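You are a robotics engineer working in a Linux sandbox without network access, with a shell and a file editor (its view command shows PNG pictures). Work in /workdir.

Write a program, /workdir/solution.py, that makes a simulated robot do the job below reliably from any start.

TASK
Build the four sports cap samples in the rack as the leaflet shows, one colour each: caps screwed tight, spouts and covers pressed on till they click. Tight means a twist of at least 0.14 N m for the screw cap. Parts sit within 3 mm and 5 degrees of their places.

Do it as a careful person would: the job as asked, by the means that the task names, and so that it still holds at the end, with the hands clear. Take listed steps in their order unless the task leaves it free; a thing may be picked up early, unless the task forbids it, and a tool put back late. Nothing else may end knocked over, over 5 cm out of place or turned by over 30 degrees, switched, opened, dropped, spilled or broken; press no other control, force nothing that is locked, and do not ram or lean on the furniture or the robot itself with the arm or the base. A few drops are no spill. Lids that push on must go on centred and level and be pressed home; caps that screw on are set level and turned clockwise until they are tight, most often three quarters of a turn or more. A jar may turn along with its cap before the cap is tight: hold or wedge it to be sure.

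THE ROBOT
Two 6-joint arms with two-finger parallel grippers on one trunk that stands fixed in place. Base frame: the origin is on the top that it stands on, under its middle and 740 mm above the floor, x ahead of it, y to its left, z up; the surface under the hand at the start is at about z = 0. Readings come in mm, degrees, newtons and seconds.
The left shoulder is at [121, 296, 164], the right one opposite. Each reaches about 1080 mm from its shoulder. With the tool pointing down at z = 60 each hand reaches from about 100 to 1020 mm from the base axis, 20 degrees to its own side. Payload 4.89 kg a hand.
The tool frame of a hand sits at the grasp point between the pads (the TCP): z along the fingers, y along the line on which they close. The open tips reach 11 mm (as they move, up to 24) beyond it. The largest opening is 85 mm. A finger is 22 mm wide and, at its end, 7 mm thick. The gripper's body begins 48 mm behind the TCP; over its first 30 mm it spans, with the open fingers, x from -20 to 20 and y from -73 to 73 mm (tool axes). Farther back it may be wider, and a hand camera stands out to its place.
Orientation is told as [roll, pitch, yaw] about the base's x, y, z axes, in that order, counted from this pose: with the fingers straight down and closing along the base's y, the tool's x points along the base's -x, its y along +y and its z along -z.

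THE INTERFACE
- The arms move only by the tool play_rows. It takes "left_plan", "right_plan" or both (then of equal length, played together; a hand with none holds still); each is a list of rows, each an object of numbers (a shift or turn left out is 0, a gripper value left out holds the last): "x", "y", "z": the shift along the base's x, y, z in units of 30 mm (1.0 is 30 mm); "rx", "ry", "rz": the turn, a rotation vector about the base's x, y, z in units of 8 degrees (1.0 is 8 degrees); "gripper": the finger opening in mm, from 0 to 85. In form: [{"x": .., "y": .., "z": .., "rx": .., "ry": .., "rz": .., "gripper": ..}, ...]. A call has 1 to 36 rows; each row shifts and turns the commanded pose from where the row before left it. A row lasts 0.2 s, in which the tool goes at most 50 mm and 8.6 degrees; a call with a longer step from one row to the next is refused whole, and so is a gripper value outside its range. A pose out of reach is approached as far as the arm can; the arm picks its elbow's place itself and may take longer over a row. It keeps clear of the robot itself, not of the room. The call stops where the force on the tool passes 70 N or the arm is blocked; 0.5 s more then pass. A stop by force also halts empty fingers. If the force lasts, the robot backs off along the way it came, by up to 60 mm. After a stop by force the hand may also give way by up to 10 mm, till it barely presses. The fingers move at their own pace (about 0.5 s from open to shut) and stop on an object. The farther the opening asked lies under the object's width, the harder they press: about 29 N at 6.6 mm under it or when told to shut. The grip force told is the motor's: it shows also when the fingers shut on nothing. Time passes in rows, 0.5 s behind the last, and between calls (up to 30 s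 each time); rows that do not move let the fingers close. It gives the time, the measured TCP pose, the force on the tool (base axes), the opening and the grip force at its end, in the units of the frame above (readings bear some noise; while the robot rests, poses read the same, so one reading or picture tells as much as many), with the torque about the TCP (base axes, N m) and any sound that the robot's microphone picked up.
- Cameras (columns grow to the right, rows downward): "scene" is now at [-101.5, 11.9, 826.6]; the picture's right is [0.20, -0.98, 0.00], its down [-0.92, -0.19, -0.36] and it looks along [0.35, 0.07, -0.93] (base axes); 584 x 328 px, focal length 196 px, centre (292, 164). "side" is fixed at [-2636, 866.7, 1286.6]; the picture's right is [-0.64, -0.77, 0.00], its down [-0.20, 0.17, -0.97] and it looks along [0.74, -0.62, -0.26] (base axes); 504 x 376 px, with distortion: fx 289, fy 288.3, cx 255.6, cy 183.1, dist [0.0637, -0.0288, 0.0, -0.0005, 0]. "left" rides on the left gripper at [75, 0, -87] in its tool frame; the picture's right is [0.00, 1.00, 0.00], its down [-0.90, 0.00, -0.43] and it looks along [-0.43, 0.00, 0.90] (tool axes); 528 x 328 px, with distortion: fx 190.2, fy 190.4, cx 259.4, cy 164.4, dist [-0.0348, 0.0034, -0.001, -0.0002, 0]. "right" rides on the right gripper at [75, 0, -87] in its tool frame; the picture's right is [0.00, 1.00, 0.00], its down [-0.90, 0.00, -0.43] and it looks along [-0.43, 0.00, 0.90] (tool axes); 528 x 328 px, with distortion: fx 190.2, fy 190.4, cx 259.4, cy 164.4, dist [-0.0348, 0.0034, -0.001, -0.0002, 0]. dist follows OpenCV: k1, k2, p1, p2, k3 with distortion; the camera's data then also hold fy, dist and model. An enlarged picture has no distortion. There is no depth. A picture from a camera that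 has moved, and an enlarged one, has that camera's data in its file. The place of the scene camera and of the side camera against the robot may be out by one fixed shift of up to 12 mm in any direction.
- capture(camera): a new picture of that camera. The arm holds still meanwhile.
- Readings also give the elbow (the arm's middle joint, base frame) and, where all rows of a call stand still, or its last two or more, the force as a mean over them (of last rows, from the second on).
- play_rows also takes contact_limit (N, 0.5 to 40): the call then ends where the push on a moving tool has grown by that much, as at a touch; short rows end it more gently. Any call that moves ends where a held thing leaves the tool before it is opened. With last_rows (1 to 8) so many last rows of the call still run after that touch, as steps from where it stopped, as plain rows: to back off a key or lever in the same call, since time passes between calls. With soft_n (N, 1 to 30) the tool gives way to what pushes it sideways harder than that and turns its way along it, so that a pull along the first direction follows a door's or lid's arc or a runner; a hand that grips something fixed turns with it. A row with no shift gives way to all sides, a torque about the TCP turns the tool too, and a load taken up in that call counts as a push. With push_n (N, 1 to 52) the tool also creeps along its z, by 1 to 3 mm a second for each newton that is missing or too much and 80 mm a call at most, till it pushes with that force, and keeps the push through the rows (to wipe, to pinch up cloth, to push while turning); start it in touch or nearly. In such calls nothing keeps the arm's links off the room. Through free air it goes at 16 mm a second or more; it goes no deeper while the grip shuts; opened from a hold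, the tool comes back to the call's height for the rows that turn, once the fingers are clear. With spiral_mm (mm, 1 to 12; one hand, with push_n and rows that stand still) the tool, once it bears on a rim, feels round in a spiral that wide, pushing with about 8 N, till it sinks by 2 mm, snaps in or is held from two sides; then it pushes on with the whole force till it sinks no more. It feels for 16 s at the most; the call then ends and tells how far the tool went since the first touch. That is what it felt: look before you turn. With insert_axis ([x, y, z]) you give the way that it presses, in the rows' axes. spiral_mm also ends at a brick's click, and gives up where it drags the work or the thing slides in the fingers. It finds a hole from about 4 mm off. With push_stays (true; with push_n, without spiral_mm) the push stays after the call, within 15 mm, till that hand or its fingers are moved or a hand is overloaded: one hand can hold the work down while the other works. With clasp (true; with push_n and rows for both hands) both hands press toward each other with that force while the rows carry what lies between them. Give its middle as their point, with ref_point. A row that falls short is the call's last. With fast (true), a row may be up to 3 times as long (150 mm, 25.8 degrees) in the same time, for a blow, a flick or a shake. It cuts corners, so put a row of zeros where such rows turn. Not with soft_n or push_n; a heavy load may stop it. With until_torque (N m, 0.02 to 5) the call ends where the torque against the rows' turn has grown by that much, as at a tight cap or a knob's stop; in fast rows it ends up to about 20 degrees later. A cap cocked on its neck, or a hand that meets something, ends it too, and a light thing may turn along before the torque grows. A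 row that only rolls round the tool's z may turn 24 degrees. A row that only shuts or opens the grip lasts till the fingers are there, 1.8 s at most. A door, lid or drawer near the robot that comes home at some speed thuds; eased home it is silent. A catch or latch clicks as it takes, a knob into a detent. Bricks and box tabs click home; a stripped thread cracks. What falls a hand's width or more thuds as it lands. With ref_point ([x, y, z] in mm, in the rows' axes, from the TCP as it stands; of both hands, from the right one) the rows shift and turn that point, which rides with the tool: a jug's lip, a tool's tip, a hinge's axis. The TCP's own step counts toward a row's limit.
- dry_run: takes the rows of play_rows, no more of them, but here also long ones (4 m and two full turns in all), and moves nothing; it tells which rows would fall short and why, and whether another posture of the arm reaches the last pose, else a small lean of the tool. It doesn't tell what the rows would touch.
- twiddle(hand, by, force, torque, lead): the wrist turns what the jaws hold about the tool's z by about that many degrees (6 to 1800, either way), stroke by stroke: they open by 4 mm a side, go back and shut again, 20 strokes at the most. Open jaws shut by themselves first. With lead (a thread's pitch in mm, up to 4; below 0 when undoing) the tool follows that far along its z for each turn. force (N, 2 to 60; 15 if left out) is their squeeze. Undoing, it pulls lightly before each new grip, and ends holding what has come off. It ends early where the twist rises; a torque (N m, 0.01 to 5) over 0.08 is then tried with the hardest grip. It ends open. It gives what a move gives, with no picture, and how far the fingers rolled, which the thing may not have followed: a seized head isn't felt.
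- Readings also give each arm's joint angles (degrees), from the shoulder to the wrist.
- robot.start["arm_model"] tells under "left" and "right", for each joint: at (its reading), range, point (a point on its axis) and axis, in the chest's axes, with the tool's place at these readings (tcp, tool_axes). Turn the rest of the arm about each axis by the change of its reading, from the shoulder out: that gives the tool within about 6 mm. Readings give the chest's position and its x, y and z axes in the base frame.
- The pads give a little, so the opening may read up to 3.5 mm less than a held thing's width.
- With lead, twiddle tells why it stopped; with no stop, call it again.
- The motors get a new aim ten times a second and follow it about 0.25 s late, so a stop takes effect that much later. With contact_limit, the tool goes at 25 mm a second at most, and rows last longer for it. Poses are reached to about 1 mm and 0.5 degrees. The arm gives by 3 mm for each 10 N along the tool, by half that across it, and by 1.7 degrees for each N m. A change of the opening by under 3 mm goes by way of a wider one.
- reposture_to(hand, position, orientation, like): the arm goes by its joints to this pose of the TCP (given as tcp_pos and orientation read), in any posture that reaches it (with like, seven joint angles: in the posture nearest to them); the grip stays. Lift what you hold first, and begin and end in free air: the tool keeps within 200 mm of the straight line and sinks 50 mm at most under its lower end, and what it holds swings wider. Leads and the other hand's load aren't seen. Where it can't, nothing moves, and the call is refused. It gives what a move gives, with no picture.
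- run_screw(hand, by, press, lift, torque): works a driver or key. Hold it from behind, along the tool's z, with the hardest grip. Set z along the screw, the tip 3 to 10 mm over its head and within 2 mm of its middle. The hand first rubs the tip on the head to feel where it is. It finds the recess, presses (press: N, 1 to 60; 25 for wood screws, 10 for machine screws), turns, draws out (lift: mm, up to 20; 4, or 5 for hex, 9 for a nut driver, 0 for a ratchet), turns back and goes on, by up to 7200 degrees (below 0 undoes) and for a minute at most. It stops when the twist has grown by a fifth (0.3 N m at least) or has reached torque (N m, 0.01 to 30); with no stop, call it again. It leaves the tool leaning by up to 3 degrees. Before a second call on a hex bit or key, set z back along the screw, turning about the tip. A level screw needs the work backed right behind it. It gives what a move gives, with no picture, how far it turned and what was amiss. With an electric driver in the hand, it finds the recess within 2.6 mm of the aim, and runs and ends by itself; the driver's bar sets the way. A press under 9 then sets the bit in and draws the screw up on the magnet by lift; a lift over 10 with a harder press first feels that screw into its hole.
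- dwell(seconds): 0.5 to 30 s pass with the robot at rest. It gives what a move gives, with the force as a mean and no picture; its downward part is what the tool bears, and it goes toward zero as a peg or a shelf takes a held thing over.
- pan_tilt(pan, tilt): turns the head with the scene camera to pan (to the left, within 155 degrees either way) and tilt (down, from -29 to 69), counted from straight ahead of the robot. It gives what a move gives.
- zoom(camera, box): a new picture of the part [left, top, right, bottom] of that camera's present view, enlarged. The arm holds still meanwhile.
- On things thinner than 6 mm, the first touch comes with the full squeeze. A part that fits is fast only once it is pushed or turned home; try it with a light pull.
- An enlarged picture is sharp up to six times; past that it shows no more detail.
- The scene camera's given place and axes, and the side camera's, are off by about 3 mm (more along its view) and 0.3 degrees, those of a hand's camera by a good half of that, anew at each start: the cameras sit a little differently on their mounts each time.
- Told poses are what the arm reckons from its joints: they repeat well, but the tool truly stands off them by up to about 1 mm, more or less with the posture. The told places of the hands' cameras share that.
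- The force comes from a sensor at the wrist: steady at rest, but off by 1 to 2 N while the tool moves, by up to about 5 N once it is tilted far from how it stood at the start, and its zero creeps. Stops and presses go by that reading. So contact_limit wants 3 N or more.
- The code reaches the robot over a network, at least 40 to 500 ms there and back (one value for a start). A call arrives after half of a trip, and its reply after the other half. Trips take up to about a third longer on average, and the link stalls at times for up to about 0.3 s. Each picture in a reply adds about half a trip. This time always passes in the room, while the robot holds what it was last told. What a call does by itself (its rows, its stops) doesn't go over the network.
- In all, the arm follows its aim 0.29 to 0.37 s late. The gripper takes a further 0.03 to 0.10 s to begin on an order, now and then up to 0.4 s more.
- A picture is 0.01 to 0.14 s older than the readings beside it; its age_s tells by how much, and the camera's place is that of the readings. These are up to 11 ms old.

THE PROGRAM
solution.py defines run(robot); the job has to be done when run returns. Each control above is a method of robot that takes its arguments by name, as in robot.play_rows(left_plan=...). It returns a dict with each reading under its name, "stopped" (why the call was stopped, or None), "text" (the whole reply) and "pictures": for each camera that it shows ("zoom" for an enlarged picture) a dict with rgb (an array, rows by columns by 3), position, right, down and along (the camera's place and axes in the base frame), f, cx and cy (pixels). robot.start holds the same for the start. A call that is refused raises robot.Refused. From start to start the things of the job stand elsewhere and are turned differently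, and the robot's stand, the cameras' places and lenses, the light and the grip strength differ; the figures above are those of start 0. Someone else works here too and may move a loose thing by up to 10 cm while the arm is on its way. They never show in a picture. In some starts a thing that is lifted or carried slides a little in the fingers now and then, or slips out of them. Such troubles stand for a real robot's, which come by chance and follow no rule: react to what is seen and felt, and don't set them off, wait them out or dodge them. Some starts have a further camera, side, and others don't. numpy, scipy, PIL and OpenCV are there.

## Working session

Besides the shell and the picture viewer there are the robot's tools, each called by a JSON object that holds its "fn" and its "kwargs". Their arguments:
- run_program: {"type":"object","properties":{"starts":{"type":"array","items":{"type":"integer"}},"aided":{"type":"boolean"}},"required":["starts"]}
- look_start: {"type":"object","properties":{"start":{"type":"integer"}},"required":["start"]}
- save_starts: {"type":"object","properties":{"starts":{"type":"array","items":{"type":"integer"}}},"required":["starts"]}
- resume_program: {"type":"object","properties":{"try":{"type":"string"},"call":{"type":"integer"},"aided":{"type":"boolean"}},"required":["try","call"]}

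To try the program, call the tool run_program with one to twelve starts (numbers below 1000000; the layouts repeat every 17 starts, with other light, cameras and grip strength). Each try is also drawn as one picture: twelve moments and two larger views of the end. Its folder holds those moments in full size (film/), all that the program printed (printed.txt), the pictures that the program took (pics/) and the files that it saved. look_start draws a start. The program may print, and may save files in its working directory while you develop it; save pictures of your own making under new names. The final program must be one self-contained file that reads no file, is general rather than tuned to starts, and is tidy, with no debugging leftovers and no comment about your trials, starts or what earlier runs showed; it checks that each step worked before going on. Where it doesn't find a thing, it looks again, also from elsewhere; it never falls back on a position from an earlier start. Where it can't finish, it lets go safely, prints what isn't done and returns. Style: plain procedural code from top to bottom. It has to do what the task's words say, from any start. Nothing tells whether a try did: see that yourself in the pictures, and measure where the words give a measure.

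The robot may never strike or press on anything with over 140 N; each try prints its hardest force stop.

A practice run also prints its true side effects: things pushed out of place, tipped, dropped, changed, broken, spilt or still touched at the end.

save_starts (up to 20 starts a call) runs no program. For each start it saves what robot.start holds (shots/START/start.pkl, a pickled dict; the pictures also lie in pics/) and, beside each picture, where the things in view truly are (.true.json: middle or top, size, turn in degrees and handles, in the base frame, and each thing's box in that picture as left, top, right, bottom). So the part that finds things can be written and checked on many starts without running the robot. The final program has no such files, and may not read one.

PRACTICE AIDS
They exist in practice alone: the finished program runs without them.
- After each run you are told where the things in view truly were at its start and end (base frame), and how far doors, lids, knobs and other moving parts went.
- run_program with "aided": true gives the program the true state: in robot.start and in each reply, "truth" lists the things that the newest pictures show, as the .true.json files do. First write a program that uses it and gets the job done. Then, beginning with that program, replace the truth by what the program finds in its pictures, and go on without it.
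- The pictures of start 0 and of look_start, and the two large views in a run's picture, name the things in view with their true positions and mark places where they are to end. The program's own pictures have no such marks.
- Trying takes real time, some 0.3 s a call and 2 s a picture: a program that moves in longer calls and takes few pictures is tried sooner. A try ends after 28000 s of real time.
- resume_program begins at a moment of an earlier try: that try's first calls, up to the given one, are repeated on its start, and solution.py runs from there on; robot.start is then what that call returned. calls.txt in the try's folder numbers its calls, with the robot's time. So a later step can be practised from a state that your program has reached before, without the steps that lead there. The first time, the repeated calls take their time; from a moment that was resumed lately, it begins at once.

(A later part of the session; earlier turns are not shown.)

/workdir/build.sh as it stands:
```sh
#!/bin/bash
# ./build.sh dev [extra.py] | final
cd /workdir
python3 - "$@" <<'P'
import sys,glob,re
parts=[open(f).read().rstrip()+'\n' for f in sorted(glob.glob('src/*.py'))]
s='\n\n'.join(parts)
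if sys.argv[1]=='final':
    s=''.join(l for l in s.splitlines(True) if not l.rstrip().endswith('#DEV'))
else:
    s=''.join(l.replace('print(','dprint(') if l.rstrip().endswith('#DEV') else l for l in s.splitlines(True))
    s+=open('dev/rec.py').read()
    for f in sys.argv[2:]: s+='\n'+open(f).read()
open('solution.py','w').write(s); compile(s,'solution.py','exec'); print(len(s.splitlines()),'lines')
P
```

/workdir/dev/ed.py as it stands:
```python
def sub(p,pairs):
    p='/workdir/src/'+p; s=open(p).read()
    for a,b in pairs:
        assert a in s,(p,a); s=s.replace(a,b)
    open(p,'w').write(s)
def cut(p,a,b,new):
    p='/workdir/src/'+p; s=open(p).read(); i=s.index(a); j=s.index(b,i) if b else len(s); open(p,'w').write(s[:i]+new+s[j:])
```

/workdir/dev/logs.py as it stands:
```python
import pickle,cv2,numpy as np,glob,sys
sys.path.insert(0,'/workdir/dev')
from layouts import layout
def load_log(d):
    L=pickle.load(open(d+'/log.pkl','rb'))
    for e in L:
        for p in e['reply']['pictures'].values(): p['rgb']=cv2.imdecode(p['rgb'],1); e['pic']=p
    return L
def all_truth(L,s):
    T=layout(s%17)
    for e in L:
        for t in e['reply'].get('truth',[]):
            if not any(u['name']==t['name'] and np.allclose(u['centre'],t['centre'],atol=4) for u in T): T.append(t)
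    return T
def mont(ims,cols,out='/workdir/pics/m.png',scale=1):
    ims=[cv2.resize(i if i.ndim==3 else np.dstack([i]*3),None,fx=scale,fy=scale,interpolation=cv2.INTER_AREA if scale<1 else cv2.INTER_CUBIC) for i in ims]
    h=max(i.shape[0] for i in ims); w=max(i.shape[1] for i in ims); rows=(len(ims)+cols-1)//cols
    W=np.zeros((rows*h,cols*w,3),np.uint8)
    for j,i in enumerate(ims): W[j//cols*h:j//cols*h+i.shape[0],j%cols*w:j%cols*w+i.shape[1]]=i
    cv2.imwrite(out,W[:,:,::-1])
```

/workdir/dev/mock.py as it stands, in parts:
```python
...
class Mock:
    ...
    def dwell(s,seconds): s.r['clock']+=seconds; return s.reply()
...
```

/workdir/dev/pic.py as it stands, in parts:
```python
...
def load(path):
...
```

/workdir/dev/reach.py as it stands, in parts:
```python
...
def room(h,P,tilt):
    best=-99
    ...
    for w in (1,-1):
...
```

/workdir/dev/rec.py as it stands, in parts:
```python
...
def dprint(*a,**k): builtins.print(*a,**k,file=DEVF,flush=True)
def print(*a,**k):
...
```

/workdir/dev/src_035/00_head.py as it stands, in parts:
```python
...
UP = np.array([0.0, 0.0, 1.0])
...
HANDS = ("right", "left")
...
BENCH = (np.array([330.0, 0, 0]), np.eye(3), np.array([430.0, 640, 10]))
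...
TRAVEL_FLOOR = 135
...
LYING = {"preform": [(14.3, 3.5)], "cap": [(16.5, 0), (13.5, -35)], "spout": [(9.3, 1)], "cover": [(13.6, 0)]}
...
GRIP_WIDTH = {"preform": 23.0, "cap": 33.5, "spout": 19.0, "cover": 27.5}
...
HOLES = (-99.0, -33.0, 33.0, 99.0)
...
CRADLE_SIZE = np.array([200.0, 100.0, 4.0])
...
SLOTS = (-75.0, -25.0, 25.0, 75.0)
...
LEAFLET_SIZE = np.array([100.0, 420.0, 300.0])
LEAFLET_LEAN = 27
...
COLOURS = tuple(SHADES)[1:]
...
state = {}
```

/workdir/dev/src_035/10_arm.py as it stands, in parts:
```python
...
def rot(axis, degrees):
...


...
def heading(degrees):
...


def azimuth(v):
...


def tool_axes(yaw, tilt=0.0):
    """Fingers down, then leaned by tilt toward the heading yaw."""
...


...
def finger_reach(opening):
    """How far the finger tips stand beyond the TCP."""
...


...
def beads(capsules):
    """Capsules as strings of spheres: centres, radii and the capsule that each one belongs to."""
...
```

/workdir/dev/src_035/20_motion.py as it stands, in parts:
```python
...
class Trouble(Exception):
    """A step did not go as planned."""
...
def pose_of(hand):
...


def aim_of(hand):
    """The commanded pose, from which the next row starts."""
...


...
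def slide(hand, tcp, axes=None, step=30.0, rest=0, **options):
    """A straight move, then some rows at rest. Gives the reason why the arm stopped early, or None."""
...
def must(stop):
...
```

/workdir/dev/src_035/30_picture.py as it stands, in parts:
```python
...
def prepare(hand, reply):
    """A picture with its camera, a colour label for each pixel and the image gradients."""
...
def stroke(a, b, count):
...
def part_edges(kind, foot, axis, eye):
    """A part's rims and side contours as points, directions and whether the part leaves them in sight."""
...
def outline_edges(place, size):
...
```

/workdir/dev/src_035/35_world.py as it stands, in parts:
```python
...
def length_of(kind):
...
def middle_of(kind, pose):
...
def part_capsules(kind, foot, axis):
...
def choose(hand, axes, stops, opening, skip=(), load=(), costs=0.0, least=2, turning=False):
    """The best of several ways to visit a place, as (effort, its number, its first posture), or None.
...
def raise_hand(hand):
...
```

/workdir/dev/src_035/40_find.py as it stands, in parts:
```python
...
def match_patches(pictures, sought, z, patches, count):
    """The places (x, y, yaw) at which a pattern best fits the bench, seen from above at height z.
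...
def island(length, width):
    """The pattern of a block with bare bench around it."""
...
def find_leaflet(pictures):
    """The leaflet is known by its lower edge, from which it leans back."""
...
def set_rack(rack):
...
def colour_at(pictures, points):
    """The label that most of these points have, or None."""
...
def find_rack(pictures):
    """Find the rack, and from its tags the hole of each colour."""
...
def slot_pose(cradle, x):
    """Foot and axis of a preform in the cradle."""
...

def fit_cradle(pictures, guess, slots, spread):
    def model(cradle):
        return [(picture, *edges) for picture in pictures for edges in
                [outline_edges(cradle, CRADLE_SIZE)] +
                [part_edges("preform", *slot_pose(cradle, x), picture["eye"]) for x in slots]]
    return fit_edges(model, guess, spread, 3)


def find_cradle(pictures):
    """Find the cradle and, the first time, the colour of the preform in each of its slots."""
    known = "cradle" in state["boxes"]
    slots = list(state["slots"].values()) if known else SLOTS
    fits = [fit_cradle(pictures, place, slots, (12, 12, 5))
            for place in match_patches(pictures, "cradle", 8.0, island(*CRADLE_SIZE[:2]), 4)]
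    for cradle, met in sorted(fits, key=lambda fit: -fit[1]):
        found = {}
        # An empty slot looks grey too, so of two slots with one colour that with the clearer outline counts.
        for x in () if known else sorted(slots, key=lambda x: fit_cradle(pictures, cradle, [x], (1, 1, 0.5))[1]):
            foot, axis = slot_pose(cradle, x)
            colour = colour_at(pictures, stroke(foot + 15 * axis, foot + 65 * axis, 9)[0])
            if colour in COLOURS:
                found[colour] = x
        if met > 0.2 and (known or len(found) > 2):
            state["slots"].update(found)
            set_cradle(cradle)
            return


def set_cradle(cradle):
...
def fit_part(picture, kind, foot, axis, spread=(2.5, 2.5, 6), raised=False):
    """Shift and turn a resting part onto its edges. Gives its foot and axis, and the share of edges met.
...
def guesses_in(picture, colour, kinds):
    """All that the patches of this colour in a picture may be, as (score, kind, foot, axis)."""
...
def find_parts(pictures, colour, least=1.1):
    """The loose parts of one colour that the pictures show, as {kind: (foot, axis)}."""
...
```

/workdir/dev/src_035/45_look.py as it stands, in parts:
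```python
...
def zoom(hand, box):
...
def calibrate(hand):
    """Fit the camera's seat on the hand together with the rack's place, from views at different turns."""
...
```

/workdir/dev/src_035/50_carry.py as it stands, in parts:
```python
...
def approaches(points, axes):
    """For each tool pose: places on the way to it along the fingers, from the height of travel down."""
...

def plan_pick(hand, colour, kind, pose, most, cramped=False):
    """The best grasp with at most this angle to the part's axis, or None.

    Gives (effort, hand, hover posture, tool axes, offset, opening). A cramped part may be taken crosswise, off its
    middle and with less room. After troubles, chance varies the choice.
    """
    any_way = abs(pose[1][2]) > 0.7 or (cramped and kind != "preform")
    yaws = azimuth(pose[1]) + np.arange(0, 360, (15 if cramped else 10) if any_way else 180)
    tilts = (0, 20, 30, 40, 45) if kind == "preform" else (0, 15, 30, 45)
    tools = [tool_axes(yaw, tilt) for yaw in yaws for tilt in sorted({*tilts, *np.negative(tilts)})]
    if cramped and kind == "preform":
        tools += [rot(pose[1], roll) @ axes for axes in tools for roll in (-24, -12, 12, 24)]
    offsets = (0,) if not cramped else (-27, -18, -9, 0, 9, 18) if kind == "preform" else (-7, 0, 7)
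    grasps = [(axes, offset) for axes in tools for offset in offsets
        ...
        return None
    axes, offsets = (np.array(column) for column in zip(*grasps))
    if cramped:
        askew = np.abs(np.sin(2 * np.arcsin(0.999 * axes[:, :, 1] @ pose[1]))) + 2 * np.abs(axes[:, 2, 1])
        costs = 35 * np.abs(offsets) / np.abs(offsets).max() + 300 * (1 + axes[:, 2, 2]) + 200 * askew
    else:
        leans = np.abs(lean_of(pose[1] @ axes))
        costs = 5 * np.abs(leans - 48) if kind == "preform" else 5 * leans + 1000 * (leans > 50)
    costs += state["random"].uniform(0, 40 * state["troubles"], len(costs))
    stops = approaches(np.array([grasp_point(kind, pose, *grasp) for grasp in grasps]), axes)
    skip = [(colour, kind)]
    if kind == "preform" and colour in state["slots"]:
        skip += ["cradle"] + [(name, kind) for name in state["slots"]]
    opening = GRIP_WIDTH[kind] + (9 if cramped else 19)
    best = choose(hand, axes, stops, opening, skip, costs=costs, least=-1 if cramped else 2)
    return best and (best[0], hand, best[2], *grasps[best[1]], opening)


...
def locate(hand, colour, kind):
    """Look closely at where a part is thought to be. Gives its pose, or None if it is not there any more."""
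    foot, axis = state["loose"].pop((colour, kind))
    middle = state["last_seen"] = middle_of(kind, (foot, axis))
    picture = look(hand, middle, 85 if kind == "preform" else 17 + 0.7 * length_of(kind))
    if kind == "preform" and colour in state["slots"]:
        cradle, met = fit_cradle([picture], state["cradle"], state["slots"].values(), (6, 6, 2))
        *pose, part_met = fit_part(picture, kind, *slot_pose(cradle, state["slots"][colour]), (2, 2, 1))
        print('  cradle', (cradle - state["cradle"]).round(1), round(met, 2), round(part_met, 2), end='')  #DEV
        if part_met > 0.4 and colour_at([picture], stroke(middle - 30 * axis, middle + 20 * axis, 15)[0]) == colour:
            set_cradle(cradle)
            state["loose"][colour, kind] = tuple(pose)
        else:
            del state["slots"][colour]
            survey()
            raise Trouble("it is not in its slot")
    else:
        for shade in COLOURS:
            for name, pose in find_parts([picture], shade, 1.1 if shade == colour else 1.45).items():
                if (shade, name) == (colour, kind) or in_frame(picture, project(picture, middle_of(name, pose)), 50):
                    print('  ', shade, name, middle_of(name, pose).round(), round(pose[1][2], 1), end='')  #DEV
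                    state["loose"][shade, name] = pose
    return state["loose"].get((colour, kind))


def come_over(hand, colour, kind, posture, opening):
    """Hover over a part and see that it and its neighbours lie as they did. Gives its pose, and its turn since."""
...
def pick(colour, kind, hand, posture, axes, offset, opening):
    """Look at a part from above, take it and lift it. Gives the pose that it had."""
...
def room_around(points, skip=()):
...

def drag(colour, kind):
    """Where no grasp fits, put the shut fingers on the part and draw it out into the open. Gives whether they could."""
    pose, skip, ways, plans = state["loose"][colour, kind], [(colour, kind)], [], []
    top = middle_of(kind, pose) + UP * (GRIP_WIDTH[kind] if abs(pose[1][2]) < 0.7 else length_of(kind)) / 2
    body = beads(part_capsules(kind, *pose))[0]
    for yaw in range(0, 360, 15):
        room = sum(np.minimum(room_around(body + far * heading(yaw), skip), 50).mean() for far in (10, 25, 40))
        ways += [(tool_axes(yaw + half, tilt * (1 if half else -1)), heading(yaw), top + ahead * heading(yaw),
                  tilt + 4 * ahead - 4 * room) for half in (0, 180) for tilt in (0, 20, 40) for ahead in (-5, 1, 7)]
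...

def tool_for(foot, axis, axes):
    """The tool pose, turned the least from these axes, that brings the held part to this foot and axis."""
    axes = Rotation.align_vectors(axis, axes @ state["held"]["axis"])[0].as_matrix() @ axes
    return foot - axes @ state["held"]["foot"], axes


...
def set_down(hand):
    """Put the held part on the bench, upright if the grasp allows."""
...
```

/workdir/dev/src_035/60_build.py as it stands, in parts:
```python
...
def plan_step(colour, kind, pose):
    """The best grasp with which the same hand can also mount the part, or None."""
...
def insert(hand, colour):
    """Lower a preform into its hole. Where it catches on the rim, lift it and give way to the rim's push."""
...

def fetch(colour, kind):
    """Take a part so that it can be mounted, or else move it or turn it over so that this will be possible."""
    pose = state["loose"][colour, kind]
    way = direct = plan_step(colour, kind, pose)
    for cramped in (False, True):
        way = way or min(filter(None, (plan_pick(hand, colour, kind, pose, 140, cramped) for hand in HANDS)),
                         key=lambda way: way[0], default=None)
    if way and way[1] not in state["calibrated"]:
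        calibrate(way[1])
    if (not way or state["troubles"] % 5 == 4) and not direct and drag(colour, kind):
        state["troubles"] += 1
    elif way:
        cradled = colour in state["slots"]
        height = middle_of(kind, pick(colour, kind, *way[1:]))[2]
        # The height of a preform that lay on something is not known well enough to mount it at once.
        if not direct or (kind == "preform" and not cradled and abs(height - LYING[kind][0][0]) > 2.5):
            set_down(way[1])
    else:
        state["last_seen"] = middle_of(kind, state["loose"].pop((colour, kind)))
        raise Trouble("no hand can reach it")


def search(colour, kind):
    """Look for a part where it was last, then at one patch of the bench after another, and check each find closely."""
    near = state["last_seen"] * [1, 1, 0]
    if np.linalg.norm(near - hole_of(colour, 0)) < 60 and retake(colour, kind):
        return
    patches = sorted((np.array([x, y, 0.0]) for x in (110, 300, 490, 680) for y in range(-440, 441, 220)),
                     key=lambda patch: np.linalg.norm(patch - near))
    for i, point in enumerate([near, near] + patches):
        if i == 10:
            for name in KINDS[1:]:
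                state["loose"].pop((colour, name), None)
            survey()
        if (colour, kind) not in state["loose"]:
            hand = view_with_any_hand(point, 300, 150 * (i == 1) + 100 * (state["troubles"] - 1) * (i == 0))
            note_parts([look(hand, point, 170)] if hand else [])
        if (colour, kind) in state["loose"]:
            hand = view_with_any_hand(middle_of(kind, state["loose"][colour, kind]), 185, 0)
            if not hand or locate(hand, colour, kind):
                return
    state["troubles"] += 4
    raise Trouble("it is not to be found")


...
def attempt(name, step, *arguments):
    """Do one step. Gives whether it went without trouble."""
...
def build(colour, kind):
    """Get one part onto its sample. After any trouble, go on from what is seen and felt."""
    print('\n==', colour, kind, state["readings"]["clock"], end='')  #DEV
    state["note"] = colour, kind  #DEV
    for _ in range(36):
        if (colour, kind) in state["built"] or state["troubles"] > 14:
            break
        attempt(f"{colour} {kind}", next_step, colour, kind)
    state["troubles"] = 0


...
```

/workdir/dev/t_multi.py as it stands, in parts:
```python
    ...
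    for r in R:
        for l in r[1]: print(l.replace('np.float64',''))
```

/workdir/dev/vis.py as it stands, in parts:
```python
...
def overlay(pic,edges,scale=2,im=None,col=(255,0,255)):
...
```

View /workdir/pics/m.png

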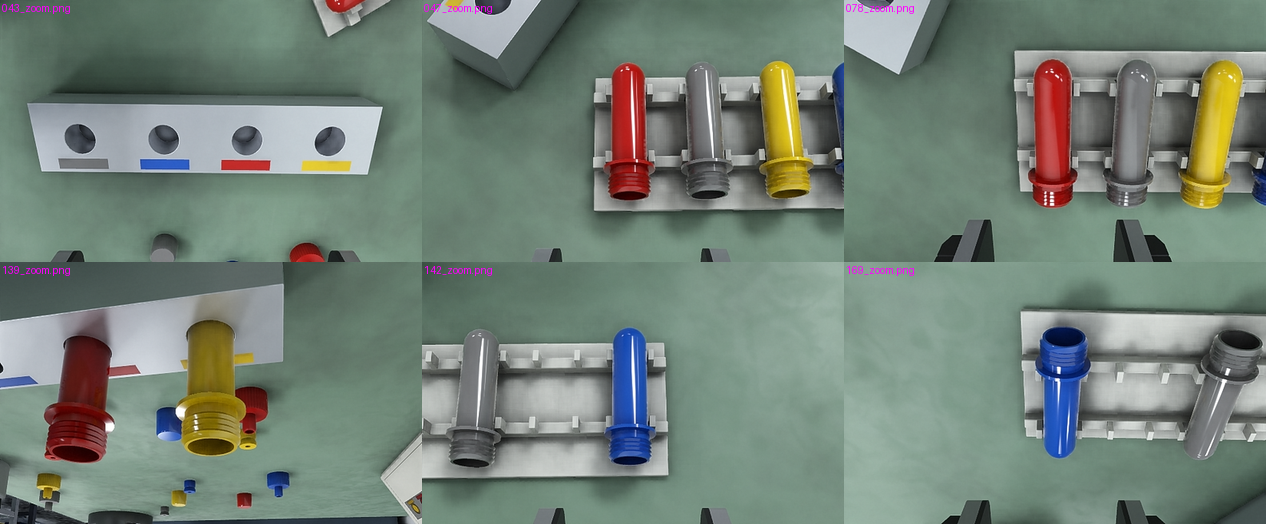

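```bash
cd /workdir && export OMP_NUM_THREADS=1 OPENBLAS_NUM_THREADS=1 && cat > dev/told.py <<'E'
# pictures of a final-build try, with the told camera pose and no robot mask
import sys,json; sys.path.insert(0,'/workdir/dev')
from vis import *
def fresh():
    state.update(aim={}, boxes={}, loose={}, slots={}, built=[], held=None, troubles=0)
def told(path):
    j=json.load(open(path+'.json')); rgb=cv2.imread(path+'.png')[:,:,::-1].copy()
    state['readings']={f'{h}_{k}':v for h in HANDS for k,v in (('tcp_pos',[0,0,0]),('orientation',[0,0,0]),('opening',85),('joint angles',[-155,-15,0,68,53,90,0]))}
    p=prepare('right',dict(j,rgb=rgb)); p['eye']=np.array(j['position']); p['axes']=np.array([j['right'],j['down'],j['along']]).T; p['rgb']=rgb
    return p
E
cat > /tmp/t1.py <<'E'
import sys; sys.path.insert(0,'/workdir/dev')
from told import *
fresh(); D='/workdir/runs/035_start385/pics/'
pics=[told(D+'%03d_zoom'%n) for n in (7,11,15,18,27,31)]
find_leaflet(pics); find_rack(pics); find_cradle(pics); print(state['cradle'],state['slots'],state['rack'])
for place in match_patches(pics,"cradle",8.0,island(*CRADLE_SIZE[:2]),4): print(place,fit_cradle(pics,place,SLOTS,(12,12,5)))
p=told(D+'047_zoom'); cr,met=fit_cradle([p],state['cradle'],state['slots'].values(),(6,6,2)); print(cr,met)
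*pose,pm=fit_part(p,'preform',*slot_pose(cr,state['slots']['red']),(2,2,1)); print(pm,middle_of('preform',pose))
foot,axis=state['loose']['red','preform']; m=middle_of('preform',(foot,axis)); print(m,colour_at([p],stroke(m-30*axis,m+20*axis,15)[0]))
ims=[]
for q,c in [(p,state['cradle']),(p,cr)]+[(q,state['cradle']) for q in pics[4:]]:
    im=overlay(q,outline_edges(c,CRADLE_SIZE),1)
    for x in SLOTS: overlay(q,part_edges('preform',*slot_pose(c,x),q['eye']),1,im,(0,255,255))
    ims.append(im)
mont(ims,2)
E
python3 /tmp/t1.py
```

```text
[342.62025262 459.14148066 303.56702602] {'red': 75.0, 'grey': 25.0, 'blue': -75.0, 'yellow': -25.0} [265.03121965 268.21974869   3.33145289]
[344. 460. 123.] (array([345.85846046, 461.36637091, 124.10615275]), 0.4646448415105701)
[344. 460. 303.] (array([342.62025262, 459.14148066, 303.56702602]), 0.6016884140539521)
[345.45056684 456.30095689 304.28014192] 0.5627763376254254
0.6037037037037037 [386.90180724 395.32855353  24.        ]
[384.0886607 396.648512   24.       ] grey
```

View /workdir/pics/m.png

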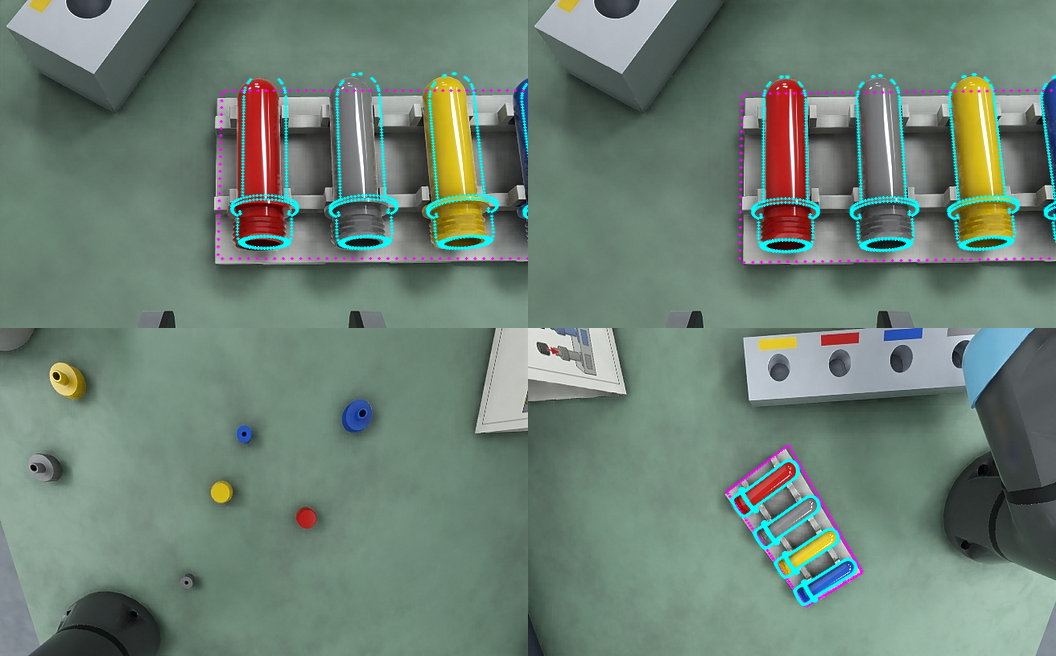

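```bash
cd /workdir && export OMP_NUM_THREADS=1 OPENBLAS_NUM_THREADS=1 && cat > /tmp/e3.py <<'E'
import sys; sys.path.insert(0,'/workdir/dev')
from ed import sub
sub('40_find.py',[('''def fit_cradle(pictures, guess, slots, spread):
''','''def preform_colour(pictures, foot, axis):
    """The colour across a lying preform's body; a highlight may run along any one line of it."""
    body, across = stroke(foot + 15 * axis, foot + 65 * axis, 9)[0], np.cross(UP, axis)
    return colour_at(pictures, np.concatenate([body + side * across for side in (-7, -3.5, 0, 3.5, 7)]))


def fit_cradle(pictures, guess, slots, spread):
'''),
('''            foot, axis = slot_pose(cradle, x)
            colour = colour_at(pictures, stroke(foot + 15 * axis, foot + 65 * axis, 9)[0])
''','''            colour = preform_colour(pictures, *slot_pose(cradle, x))
''')])
sub('45_look.py',[])
sub('50_carry.py',[('''    foot, axis = state["loose"].pop((colour, kind))
    middle = state["last_seen"] = middle_of(kind, (foot, axis))
''','''    middle = state["last_seen"] = middle_of(kind, state["loose"].pop((colour, kind)))
'''),
('''colour_at([picture], stroke(middle - 30 * axis, middle + 20 * axis, 15)[0]) == colour:''','''preform_colour([picture], *pose) == colour:''')])
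E
python3 /tmp/e3.py; cat >> /tmp/t1.py <<'E'
print(preform_colour([p],*pose))
p=told(D+'142_zoom'); cr,met=fit_cradle([p],state['cradle'],[-75,25],(6,6,2))
for c in('blue','grey'):
    *pose,pm=fit_part(p,'preform',*slot_pose(cr,state['slots'][c]),(2,2,1)); print(pm,preform_colour([p],*pose))
E
python3 /tmp/t1.py | tail -3; cat dev/t_survey.py | head -40; awk '$4=="zoom"' runs/035_start375/calls.txt | awk '{print NR":"$1"@"$2}' | sed -n 20,62p | tr '\n' ' '
```

```text
red
0.6333333333333333 blue
0.7022058823529411 grey
import sys,time,copy,json; sys.path.insert(0,'/workdir/dev')
from vis import *
import multiprocessing as mp
NM={'screw cap':'cap','spout':'spout','dust cover':'cover','preform':'preform'}
def one(d):
    L=pickle.load(open(d+'/log.pkl','rb')); S=[]
    for e in L:
        if e['tag'][1]!='survey': break
        S.append(e)
    T=all_truth(L[:len(S)+3],int(d.split('start')[1])); old=len(L[len(S)]['state']['loose'])
    state.update(copy.deepcopy(S[0]['state'])); pics=[]; t=time.time()
    for e in S[:6]:
        p0=e['reply']['pictures']['zoom']; pics.append(P(dict(e,pic=dict(p0,rgb=cv2.imdecode(p0['rgb'],1)))))
    find_leaflet(pics); find_rack(pics); find_cradle(pics); t1=time.time(); note_parts(pics); bad=[]
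    for (c,k),po in state['loose'].items():
        m=middle_of(k,po); u=min((u for u in T if u['name'] in NM),key=lambda u:np.linalg.norm(m-u['centre']))
        if NM[u['name']]!=k or np.linalg.norm(m-u['centre'])>9 or (k!='preform' and po[1][2]<.99): bad.append((c,k,m.round().tolist(),round(po[1][2],1),u['name'],round(np.linalg.norm(m-u['centre']))))
    return '%s npic %d old %d new %d boxes %d t %.0f+%.0f missing %s bad %s'%(d[5:],len(S),old,len(state['loose']),len(state['boxes']),t1-t,time.time()-t1,missing_parts(),bad)
for r in mp.Pool(2).imap(one,sorted(sum((glob.glob('runs/'+a+'*') for a in sys.argv[1:]),[]))): print(r,flush=True)
20:107@257.6 21:118@275.1 22:121@284.7 23:129@299.4 24:157@364.7 25:160@369.1 26:168@381.7 27:171@385.2 28:174@391.4 29:182@404.1 30:185@407.7 31:193@420.9 32:201@437.0 33:204@441.5 34:207@446.7 35:215@464.9 36:218@474.0 37:221@478.0 38:224@483.7 39:232@499.0 40:240@513.8 41:248@533.4 42:251@537.5 43:254@545.7 44:271@588.4 45:274@593.1 46:277@602.3 47:281@614.0 48:284@622.0 49:299@656.3 50:314@691.7 51:323@712.0 52:349@781.8 53:352@786.1 54:360@801.6 55:387@868.6 56:390@875.7 57:398@891.4 58:425@955.3 59:428@959.9 60:436@972.8 61:445@986.4 62:448@991.1 
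```

```bash
cd /workdir && python3 mont.py pics/m.png 6 0.4 $(ls runs/035_start375/pics/*zoom.png | sed -n 22,57p)
```

```text
(no output)
```

View /workdir/pics/m.png

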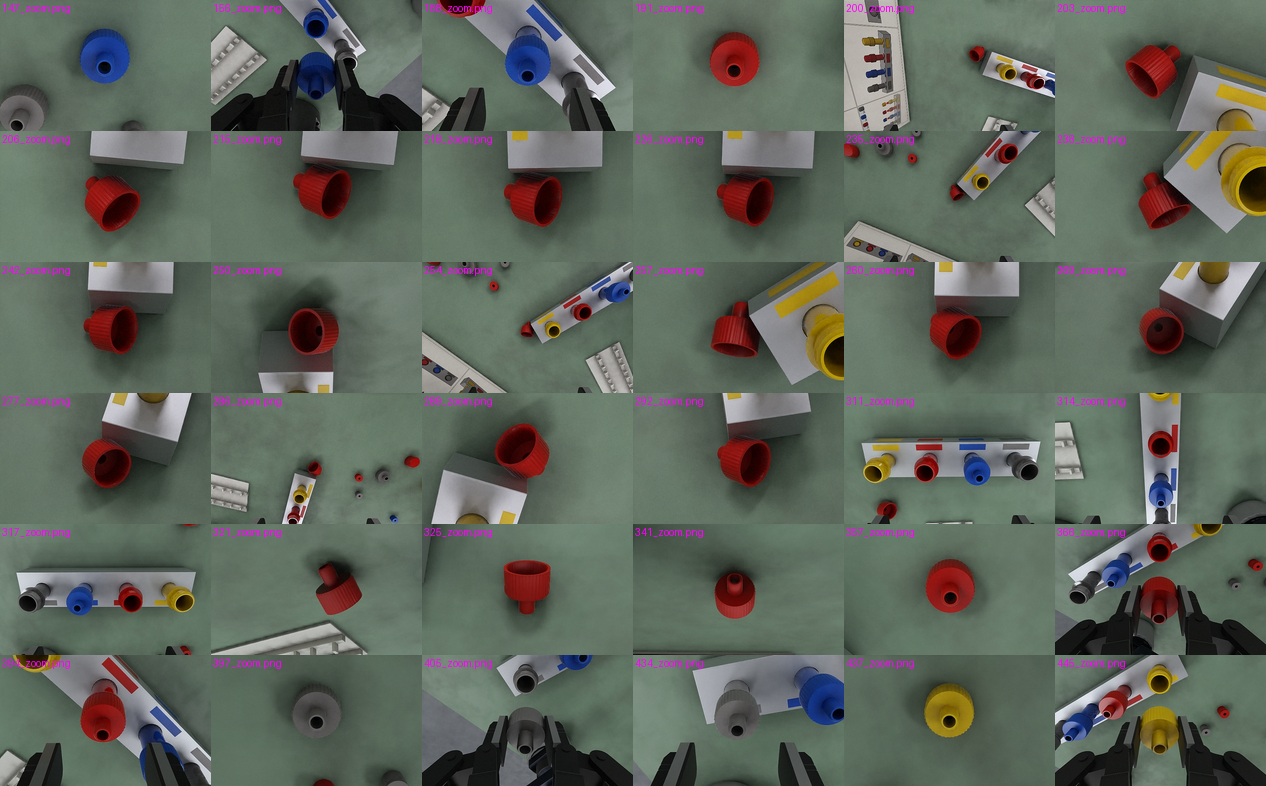

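```bash
cd /workdir && export OMP_NUM_THREADS=1 OPENBLAS_NUM_THREADS=1 && sed -n 168,300p runs/035_start375/calls.txt | sed 's/ s play_rows//; s/ s zoom/Z/' | tr '\n' ';'; cat > /tmp/t2.py <<'E'
import sys; sys.path.insert(0,'/workdir/dev')
from told import *
fresh(); D='/workdir/runs/035_start375/pics/'
import glob
fs=sorted(glob.glob(D+'*zoom.png'))
pics=[told(f[:-4]) for f in fs[:6]]
find_leaflet(pics); find_rack(pics); print(state['rack'])
state['built']=[(c,'preform') for c in COLOURS]
ims=[]
for n in (203,206,215,219,226,239,242,251,257,260,269,277):
    f=[f for f in fs if int(f.split('/')[-1][:3])==n]
    if not f: print('no',n); continue
    p=told(f[0][:-4]); F=find_parts([p],'red'); im=p['rgb'].copy()
    G=sorted(guesses_in(p,'red',['cap']),key=lambda g:-g[0])[:3]
    print(n,'eye',p['eye'].round(),[(round(g[0],2),middle_of('cap',g[2:]).round().tolist(),round(azimuth(g[3])),round(np.degrees(np.arcsin(g[3][2])))) for g in G])
    if 'cap' in F: overlay(p,part_edges('cap',*F['cap'],p['eye']),1,im,(0,255,255))
    ims.append(im)
mont(ims,4,scale=.62)
E
python3 /tmp/t2.py | sed 's/np.float64//g'
```

```text
168 381.7Z;169 384.1;170 385.1;171 385.2Z;172 390.3;173 391.2;174 391.4Z;175 393.6;176 396.5;177 398.3;178 399.4;179 401.1;180 403.0;181 403.9;182 404.1Z;183 406.5;184 407.5;185 407.7Z;186 409.8;187 412.8;188 414.6;189 415.7;190 417.4;191 419.8;192 420.8;193 420.9Z;194 423.7;195 426.9;196 431.0;197 432.2;198 433.5;199 435.9;200 436.8;201 437.0Z;202 440.4;203 441.3;204 441.5Z;205 445.6;206 446.5;207 446.7Z;208 449.2;209 452.5;210 453.6;211 455.2;212 457.2;213 463.8;214 464.8;215 464.9Z;216 472.9;217 473.9;218 474.0Z;219 476.9;220 477.8;221 478.0Z;222 482.6;223 483.6;224 483.7Z;225 486.3;226 489.4;227 491.4;228 492.5;229 494.4;230 497.9;231 498.8;232 499.0Z;233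 501.4;234 505.0;235 506.7;236 507.8;237 510.0;238 512.7;239 513.7;240 513.8Z;241 516.3;242 519.6;243 523.8;244 524.9;245 526.3;246 532.2;247 533.2;248 533.4Z;249 536.4;250 537.3;251 537.5Z;252 544.6;253 545.5;254 545.7Z;255 547.9;256 551.1;257 552.9;258 555.0;259 555.9;260 559.1;261 560.0;262 561.8;263 564.4;264 565.6;265 567.1;266 568.5;267 575.4;268 583.4;269 587.3;270 588.2;271 588.4Z;272 592.0;273 593.0;274 593.1Z;275 601.2;276 602.2;277 602.3Z;278 611.6;279 613.0;280 613.9;281 614.0Z;282 620.9;283 621.8;284 622.0Z;285 624.2;286 627.3;287 629.1;288 631.2;289 632.2;290 638.6;291 639.6;292 641.3;293 644.6;294 645.7;295 647.1;296 648.6;297 655.2;298 656.2;299 656.3Z;300 658.7;[194.74537872 135.94376063 343.03374198]
203 eye [338.  -3. 273.] [((1.5), [339.0, 71.0, 14.0], -147, -35), ((1.12), [344.0, 74.0, 17.0], 0, 90), ((1.09), [349.0, 80.0, 14.0], 50, -35)]
206 eye [341.  73. 273.] [((1.48), [339.0, 72.0, 14.0], -147, -35), ((1.17), [342.0, 74.0, 17.0], 0, 90), ((1.14), [344.0, 75.0, 17.0], 0, -90)]
215 eye [341.  74. 275.] [((1.55), [333.0, 74.0, 14.0], -124, -35), ((1.1), [339.0, 78.0, 14.0], 11, -35), ((1.07), [335.0, 77.0, 17.0], 0, 90)]
no 219
226 eye [350.  68. 277.] [((1.54), [333.0, 75.0, 13.0], -124, -35), ((1.1), [339.0, 79.0, 13.0], 12, -35), ((1.08), [330.0, 83.0, 13.0], 157, -35)]
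no 239
242 eye [408.  58. 282.] [((1.49), [333.0, 75.0, 14.0], -124, -35), ((1.07), [334.0, 79.0, 17.0], 0, 90), ((1.04), [341.0, 79.0, 17.0], 0, -90)]
no 251
257 eye [274.  23. 272.] [((1.39), [329.0, 73.0, 14.0], -151, -35), ((1.14), [337.0, 78.0, 17.0], 0, 90), ((1.1), [328.0, 71.0, 16.0], -147, 0)]
260 eye [405.  54. 283.] [((1.43), [329.0, 74.0, 14.0], -152, -35), ((1.08), [335.0, 78.0, 17.0], 0, 90), ((1.06), [333.0, 82.0, 14.0], 96, -35)]
269 eye [499. 114. 283.] [((1.34), [329.0, 71.0, 14.0], -146, -35), ((1.01), [329.0, 73.0, 17.0], 0, 90), ((0.99), [340.0, 77.0, 17.0], 0, -90)]
277 eye [451.  70. 284.] [((1.42), [329.0, 69.0, 14.0], -146, -35), ((1.11), [340.0, 72.0, 17.0], 0, -90), ((1.08), [330.0, 71.0, 17.0], 0, 90)]
```

View /workdir/pics/m.png

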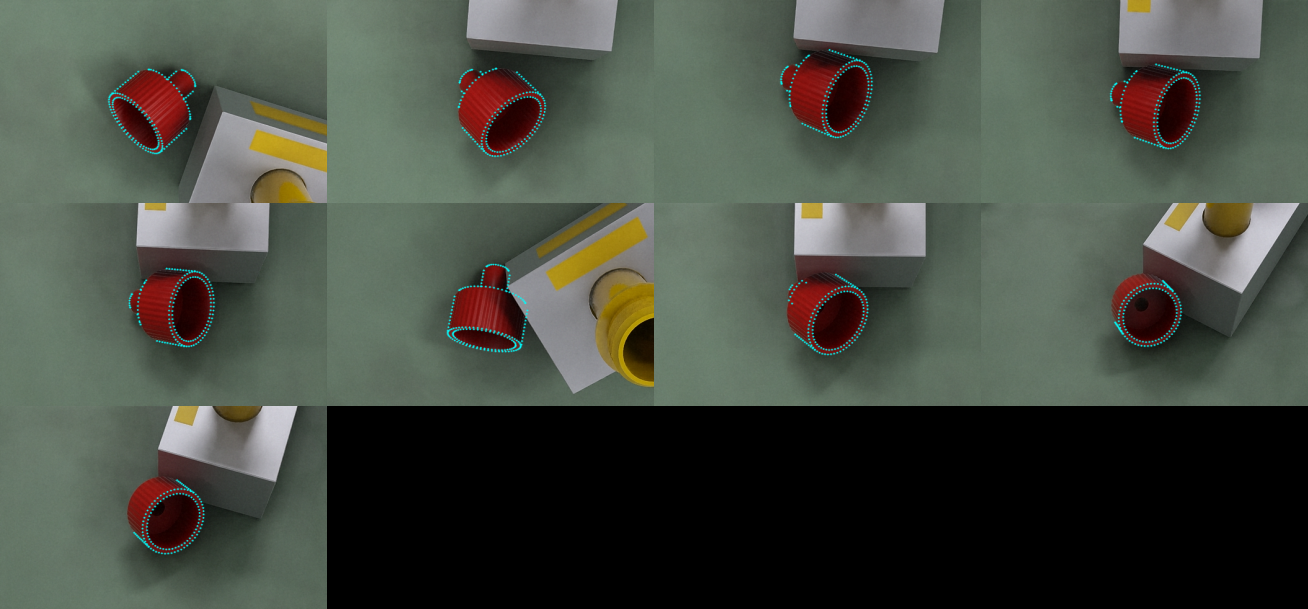

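```bash
cd /workdir && cat dev/mkresume.py; cat dev/drop.py; cat runs/035_start375/pics/000_left.json; echo
```

```text
# usage: mkresume.py try call [body.py] -> /tmp/resume.py (an extra file for build.sh dev)
import sys,pickle,base64,zlib
L=pickle.load(open('/workdir/runs/'+sys.argv[1]+'/log.pkl','rb')); e=[e for e in L if e['call']==int(sys.argv[2])][0]
blob=base64.b64encode(zlib.compress(pickle.dumps(e['state']))).decode()
body=open(sys.argv[3]).read() if len(sys.argv)>3 else 'def resumed(): build_all()\n'
open('/tmp/resume.py','w').write(f'''
import base64,zlib
def _run(robot):
    state.update(pickle.loads(zlib.decompress(base64.b64decode("{blob}"))))
    state.update(robot=robot,readings=robot.start)
    if "left_tcp_pos" not in robot.start: state["readings"]=robot.dwell(seconds=0.5)
    robot.start["pictures"]={{h:robot.capture(camera=h)["pictures"][h] for h in HANDS}}
    state.setdefault("random",np.random.default_rng(1)); state.setdefault("troubles",0)
    resumed()
'''+body)

# ---- dev stress test: let each part fall once on its way
_follow=follow; DROPPED=set(); RNG=np.random.default_rng(int(abs(hash(time.time()))%2**31))
def follow(hand,poses,grip=None,**o):
    held=state['held']
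    if held and held['hand']==hand and (held['colour'],held['kind']) not in DROPPED and inspect.stack(0)[1].function=='travel':
        DROPPED.add((held['colour'],held['kind'])); k=int(RNG.integers(0,min(len(poses),12 if RNG.random()<.7 else 99)))
        if RNG.random()<.5: return _follow(hand,poses,grip,**o)
        rows=[];last=aim_of(hand)
        for p in poses[:k+3]:
            st=np.r_[(p[0]-last[0])/30,turn_between(last[1],p[1])/8]; rows.append(dict(zip(("x","y","z","rx","ry","rz"),map(float,st)))); last=p
        rows[k]['gripper']=float(GRIP_WIDTH[held['kind']]+25)
        order('play_rows',**{hand+'_plan':rows[:36]}); state['aim'][hand]=None
        if k>=36: set_grip(hand,60)
        dprint('\n DROP at',poses[k][0].round(),end=''); return 'dropped'
    return _follow(hand,poses,grip,**o)
{"position": [558.8, 320.1, 377.2], "right": [0.0004, 1.0, 0.0006], "down": [0.9018, -0.0006, 0.4322], "along": [0.4322, 0.0004, -0.9018], "f": 190.2, "cx": 259.4, "cy": 164.4, "fy": 190.4, "dist": [-0.0348, 0.0034, -0.001, -0.0002, 0], "model": "radial", "age_s": 0.028}
```

```bash
cd /workdir && export OMP_NUM_THREADS=1 OPENBLAS_NUM_THREADS=1 && cat > /tmp/e4.py <<'E'
import sys; sys.path.insert(0,'/workdir/dev')
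from ed import sub,cut
cut('50_carry.py','def drag(colour, kind):','def tool_for(','''def ways_to_nudge(colour, kind):
    """How shut fingers can move a part into the open, as (tool axes, first touch, pull, cost).

    They either draw it by its top or push it from behind with their flat side; chance says which comes first.
    """
    pose, skip, ways = state["loose"][colour, kind], [(colour, kind)], []
    middle, pushing = middle_of(kind, pose), state["random"].uniform() < 0.6
    top = middle + UP * (GRIP_WIDTH[kind] if abs(pose[1][2]) < 0.7 else length_of(kind)) / 2
    body, radii, _ = beads(part_capsules(kind, *pose))
    for yaw in range(0, 360, 15):
        pull = heading(yaw)
        rooms = np.array([np.minimum(room_around(body + far * pull, skip), 50).mean() for far in (0, 10, 30, 55)])
        if rooms.min() > min(rooms[0], radii.max()) - 3:
            behind = np.r_[middle[:2], 16] - (((middle - body) @ pull + radii).max() + 12) * pull
            ways += [(tool_axes(yaw + half, tilt * (1 if half else -1)), top + ahead * pull, 50 * pull,
                      tilt + 4 * ahead - 4 * rooms.sum() + 500 * pushing)
                     for half in (0, 180) for tilt in (0, 20, 40) for ahead in (-5, 1, 7)]
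            ways += [(tool_axes(yaw + turn, tilt), behind, 70 * pull, abs(tilt) - 4 * rooms.sum() + 500 * (not pushing))
                     for turn in (90, 270) for tilt in (-40, -20, 0, 20, 40)]
    return ways


def nudge(colour, kind):
    """Where no grasp fits, move the part with shut fingers. Gives whether a hand could get at it."""
    pose, ways, plans = state["loose"][colour, kind], ways_to_nudge(colour, kind), []
    if not ways:
        return False
    axes, touches, pulls, costs = (np.array(column) for column in zip(*ways))
    costs += chance(len(costs)) / 2
    points = touches - finger_reach(0) * axes[:, :, 2]
    stops = np.concatenate([approaches(points, axes), (points + pulls)[:, None]], 1)
    for hand in HANDS:
        plan = choose(hand, axes, stops, 0, [(colour, kind)], costs=costs, least=-4)
        if plan:
            plans.append((*plan, hand))
    if not plans:
        return False
    _, i, posture, hand = min(plans, key=lambda plan: plan[0])
    moved = come_over(hand, colour, kind, posture, 85)[0]
    point = points[i] + middle_of(kind, moved) - middle_of(kind, pose)
    must(slide(hand, point - 45 * axes[i, :, 2], grip=0))
    slide(hand, point + 12 * axes[i, :, 2], step=2, contact_limit=5)
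    stop = slide(hand, aim_of(hand)[0] + pulls[i] - UP, step=3, contact_limit=15 if pulls[i] @ pulls[i] < 3600 else 5)
    print('  nudged', middle_of(kind, pose).round(), pulls[i].round(), axes[i, 2, 2].round(2), pose_of(hand)[0].round(), stop, end='')  #DEV
    state["last_seen"] = middle_of(kind, state["loose"].pop((colour, kind))) + pulls[i] / 2
    must(slide(hand, aim_of(hand)[0] - 45 * axes[i, :, 2]))
    raise_hand(hand)
    return True


''')
sub('50_carry.py',[('''    costs += state["random"].uniform(0, 40 * state["troubles"], len(costs))
''','''    costs += chance(len(costs))
'''),
('''def plan_pick(hand, colour, kind, pose, most, cramped=False):
''','''def chance(count):
    """Random extra costs that grow with each trouble, so that a way which failed is not tried over and over."""
    return state["random"].uniform(0, 40 * min(state["troubles"], 8), count)


def plan_pick(hand, colour, kind, pose, most, cramped=False):
'''),
('''    middle and with less room. After troubles, chance varies the choice.
''','''    middle and with less room.
'''),
('''    They either draw it''','''    They either draw it'''),
('''as (tool axes, first touch, pull, cost).''','''as (tool axes, first touch, pull, force, cost).'''),
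('''top + ahead * pull, 50 * pull,
''','''top + ahead * pull, 50 * pull, 15,
'''),
('''            ways += [(tool_axes(yaw + turn, tilt), behind, 70 * pull, abs(tilt) - 4 * rooms.sum() + 500 * (not pushing))
''','''            ways += [(tool_axes(yaw + turn, tilt), behind, 70 * pull, 5,
                      abs(tilt) - 4 * rooms.sum() + 500 * (not pushing))
'''),
('''    axes, touches, pulls, costs = (''','''    axes, touches, pulls, forces, costs = ('''),
('''    stop = slide(hand, aim_of(hand)[0] + pulls[i] - UP, step=3, contact_limit=15 if pulls[i] @ pulls[i] < 3600 else 5)
''','''    slide(hand, aim_of(hand)[0] + pulls[i] - UP, step=3, contact_limit=float(forces[i]))
'''),
('''pose_of(hand)[0].round(), stop, end''','''pose_of(hand)[0].round(), state["readings"]["stopped"], end''')])
cut('60_build.py','def fetch(colour, kind):','def search(','''def plan_any_pick(colour, kind, pose, cramped):
    plans = [plan_pick(hand, colour, kind, pose, 140, cramped) for hand in HANDS]
    return min(filter(None, plans), key=lambda plan: plan[0], default=None)


def fetch(colour, kind):
    """Take a part so that it can be mounted, or else move it or turn it over so that this will be possible."""
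    pose = state["loose"][colour, kind]
    direct = plan_step(colour, kind, pose)
    roomy = direct or plan_any_pick(colour, kind, pose, False)
    way = roomy or plan_any_pick(colour, kind, pose, True)
    if way and way[1] not in state["calibrated"]:
        calibrate(way[1])
    stuck = not way or (not roomy and state["troubles"] > 1 and state["random"].uniform() < 0.5)
    if stuck and nudge(colour, kind):
        state["troubles"] += 1
    elif way:
        cradled = colour in state["slots"]
        height = middle_of(kind, pick(colour, kind, *way[1:]))[2]
        # The height of a preform that lay on something is not known well enough to mount it at once.
        if not direct or (kind == "preform" and not cradled and abs(height - LYING[kind][0][0]) > 2.5):
            set_down(way[1])
    else:
        state["last_seen"] = middle_of(kind, state["loose"].pop((colour, kind)))
        raise Trouble("no hand can reach it")


''')
sub('60_build.py',[('state["troubles"] += 4','state["troubles"] += 7'),('range(36):','range(56):'),('state["troubles"] > 14','state["troubles"] > 22')])
E
python3 /tmp/e4.py && cat > /tmp/resume.py <<'E'

def _run(robot):
    lens={h:dict(rgb=np.zeros((328,528,3)),**{k:v for k,v in robot.capture(camera=h)["pictures"][h].items() if k!='rgb'}) for h in HANDS}
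    robot.start["pictures"]=lens
    state.update(robot=robot, readings=robot.dwell(seconds=0.5), aim={}, sounds="", floor=280, mount={}, calibrated=set(),
                 boxes={}, loose={}, slots={}, built=[(c,'preform') for c in COLOURS]+[('blue','cap')], held=None, side=1, last_seen=BENCH[0], troubled=False,
                 troubles=0, random=np.random.default_rng(SEED))
    for hand in HANDS:
        (tcp, axes), l = pose_of(hand), lens[hand]
        turn = Rotation.from_matrix(axes.T @ np.array([l["right"], l["down"], l["along"]]).T)
        state["mount"][hand] = np.r_[(l["position"] - tcp) @ axes, turn.as_rotvec(degrees=True)]
    state['holes']=dict(zip(COLOURS,HOLES)); set_rack(np.array([194.7,135,343.])); state['floor']=TRAVEL_FLOOR
    set_cradle(np.array([268.,370,255])); axes=rot(UP,-2)@rot([0,1,0],LEAFLET_LEAN)
    state["boxes"]["leaflet"]=np.r_[567,69,0]+axes@(LEAFLET_SIZE*[0.45,0,0.5]),axes,LEAFLET_SIZE/2
    calibrate('left'); state['note']=('red','cap'); state['last_seen']=np.array([335.,72,0]); search('red','cap')
    global ways_to_nudge
    w=ways_to_nudge
    ways_to_nudge=lambda c,k:[x for x in w(c,k) if x[3]==5]
    state['troubles']=2
    dprint(nudge('red','cap')); search('red','cap'); ways_to_nudge=w
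    for _ in range(12):
        if state['held'] or ('red','cap') in state['built']: break
        attempt('red cap',next_step,'red','cap')
SEED=1
E
./build.sh dev /tmp/resume.py; awk 'length>120 && !/#DEV/ {print FILENAME":"FNR": "length}' src/*.py
```

```text
1979 lines
```

{"fn": "resume_program", "kwargs": {"try": "035_start375", "call": 182, "aided": false}}

```text
start 375: the program ran to its end; ended at 545 s after 70 calls; force stops 0; side effects: sc red cap is still touched; picture: runs/037_start375/film.png
truly, at the start (base frame, mm): sample rack middle [195.0, 134.0, 21.0], turned -17.0 degrees; preform middle [260.0, 346.0, 24.0], turned -105.0 degrees; preform middle [287.0, 443.0, 24.0], turned -105.0 degrees; preform middle [247.0, 297.0, 24.0], turned -105.0 degrees; preform middle [274.0, 395.0, 24.0], turned -105.0 degrees; screw cap middle [315.0, -114.0, 17.0], turned 39.0 degrees; dust cover middle [383.0, -366.0, 12.0], turned 70.0 degrees; screw cap middle [245.0, -120.0, 17.0], turned -65.0 degrees; spout middle [174.0, -179.0, 9.0], turned -15.0 degrees; dust cover middle [494.0, -227.0, 12.0], turned 121.0 degrees; screw cap middle [415.0, 108.0, 17.0], turned -101.0 degrees; dust cover middle [354.0, -182.0, 12.0], turned 133.0 degrees; screw cap middle [292.0, -251.0, 17.0], turned 140.0 degrees; spout middle [55.0, -165.0, 9.0], turned -177.0 degrees; dust cover middle [138.0, -309.0, 12.0], turned 143.0 degrees; leaflet middle [627.0, 67.0, 133.0], turned -92.0 degrees
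truly, at the end (base frame, mm): sample rack middle [192.0, 134.0, 21.0], turned -18.0 degrees; preform middle [98.0, 163.0, 55.0], turned -82.0 degrees; preform middle [161.0, 144.0, 55.0], turned 110.0 degrees; preform middle [224.0, 123.0, 55.0], turned 159.0 degrees; preform middle [287.0, 104.0, 55.0], turned 150.0 degrees; screw cap middle [315.0, -114.0, 17.0], turned 39.0 degrees; spout middle [257.0, -57.0, 9.0], turned 116.0 degrees; dust cover middle [383.0, -366.0, 12.0], turned 70.0 degrees; screw cap middle [161.0, 144.0, 102.0], turned 85.0 degrees; spout middle [174.0, -179.0, 9.0], turned -15.0 degrees; dust cover middle [494.0, -227.0, 12.0], turned 121.0 degrees; screw cap middle [390.0, 210.0, 177.0], turned -36.0 degrees; spout middle [310.0, -49.0, 9.0], turned -47.0 degrees; dust cover middle [354.0, -182.0, 12.0], turned 133.0 degrees; screw cap middle [292.0, -251.0, 17.0], turned 140.0 degrees; spout middle [55.0, -165.0, 9.0], turned -177.0 degrees
end clock 544.6 calls 67 cpu 11
```

```bash
cd /workdir && cat runs/037_start375/dev.txt | cut -c1-900; ls runs/037_start375/pics | grep zoom.png | tail -14 | sed 's|^|runs/037_start375/pics/|' | xargs python3 mont.py pics/m.png 5 0.48
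```

```text
calibrate left 3 [ 1.19 -0.22 -0.62 -0.28 -0.61 -0.14] 0.94
   red cap [334.  73.  14.] -0.6   red cap [334.  73.  14.] -0.6  nudged [334.  73.  14.] [-35. -61.   0.] -0.77 [336.  59.  26.] stopped in row 19 (left hand): the force on the tool changed by as much as was asked; the commanded pose now lies on the row's line, as far along as the tool gotTrue
   red cap [325.  17.  14.] -0.6   red cap [325.  16.  14.] -0.6  width 32.8 lean -125 0 52.5    red cap [389. 211.  16.] 0.0  width 32.8 lean 45 0 52.5    red cap [391. 211.  17.] 1.0  width 32.8 lean 0 0 52.5 !! call 67 end clock 544.6 calls 67 cpu 11
```

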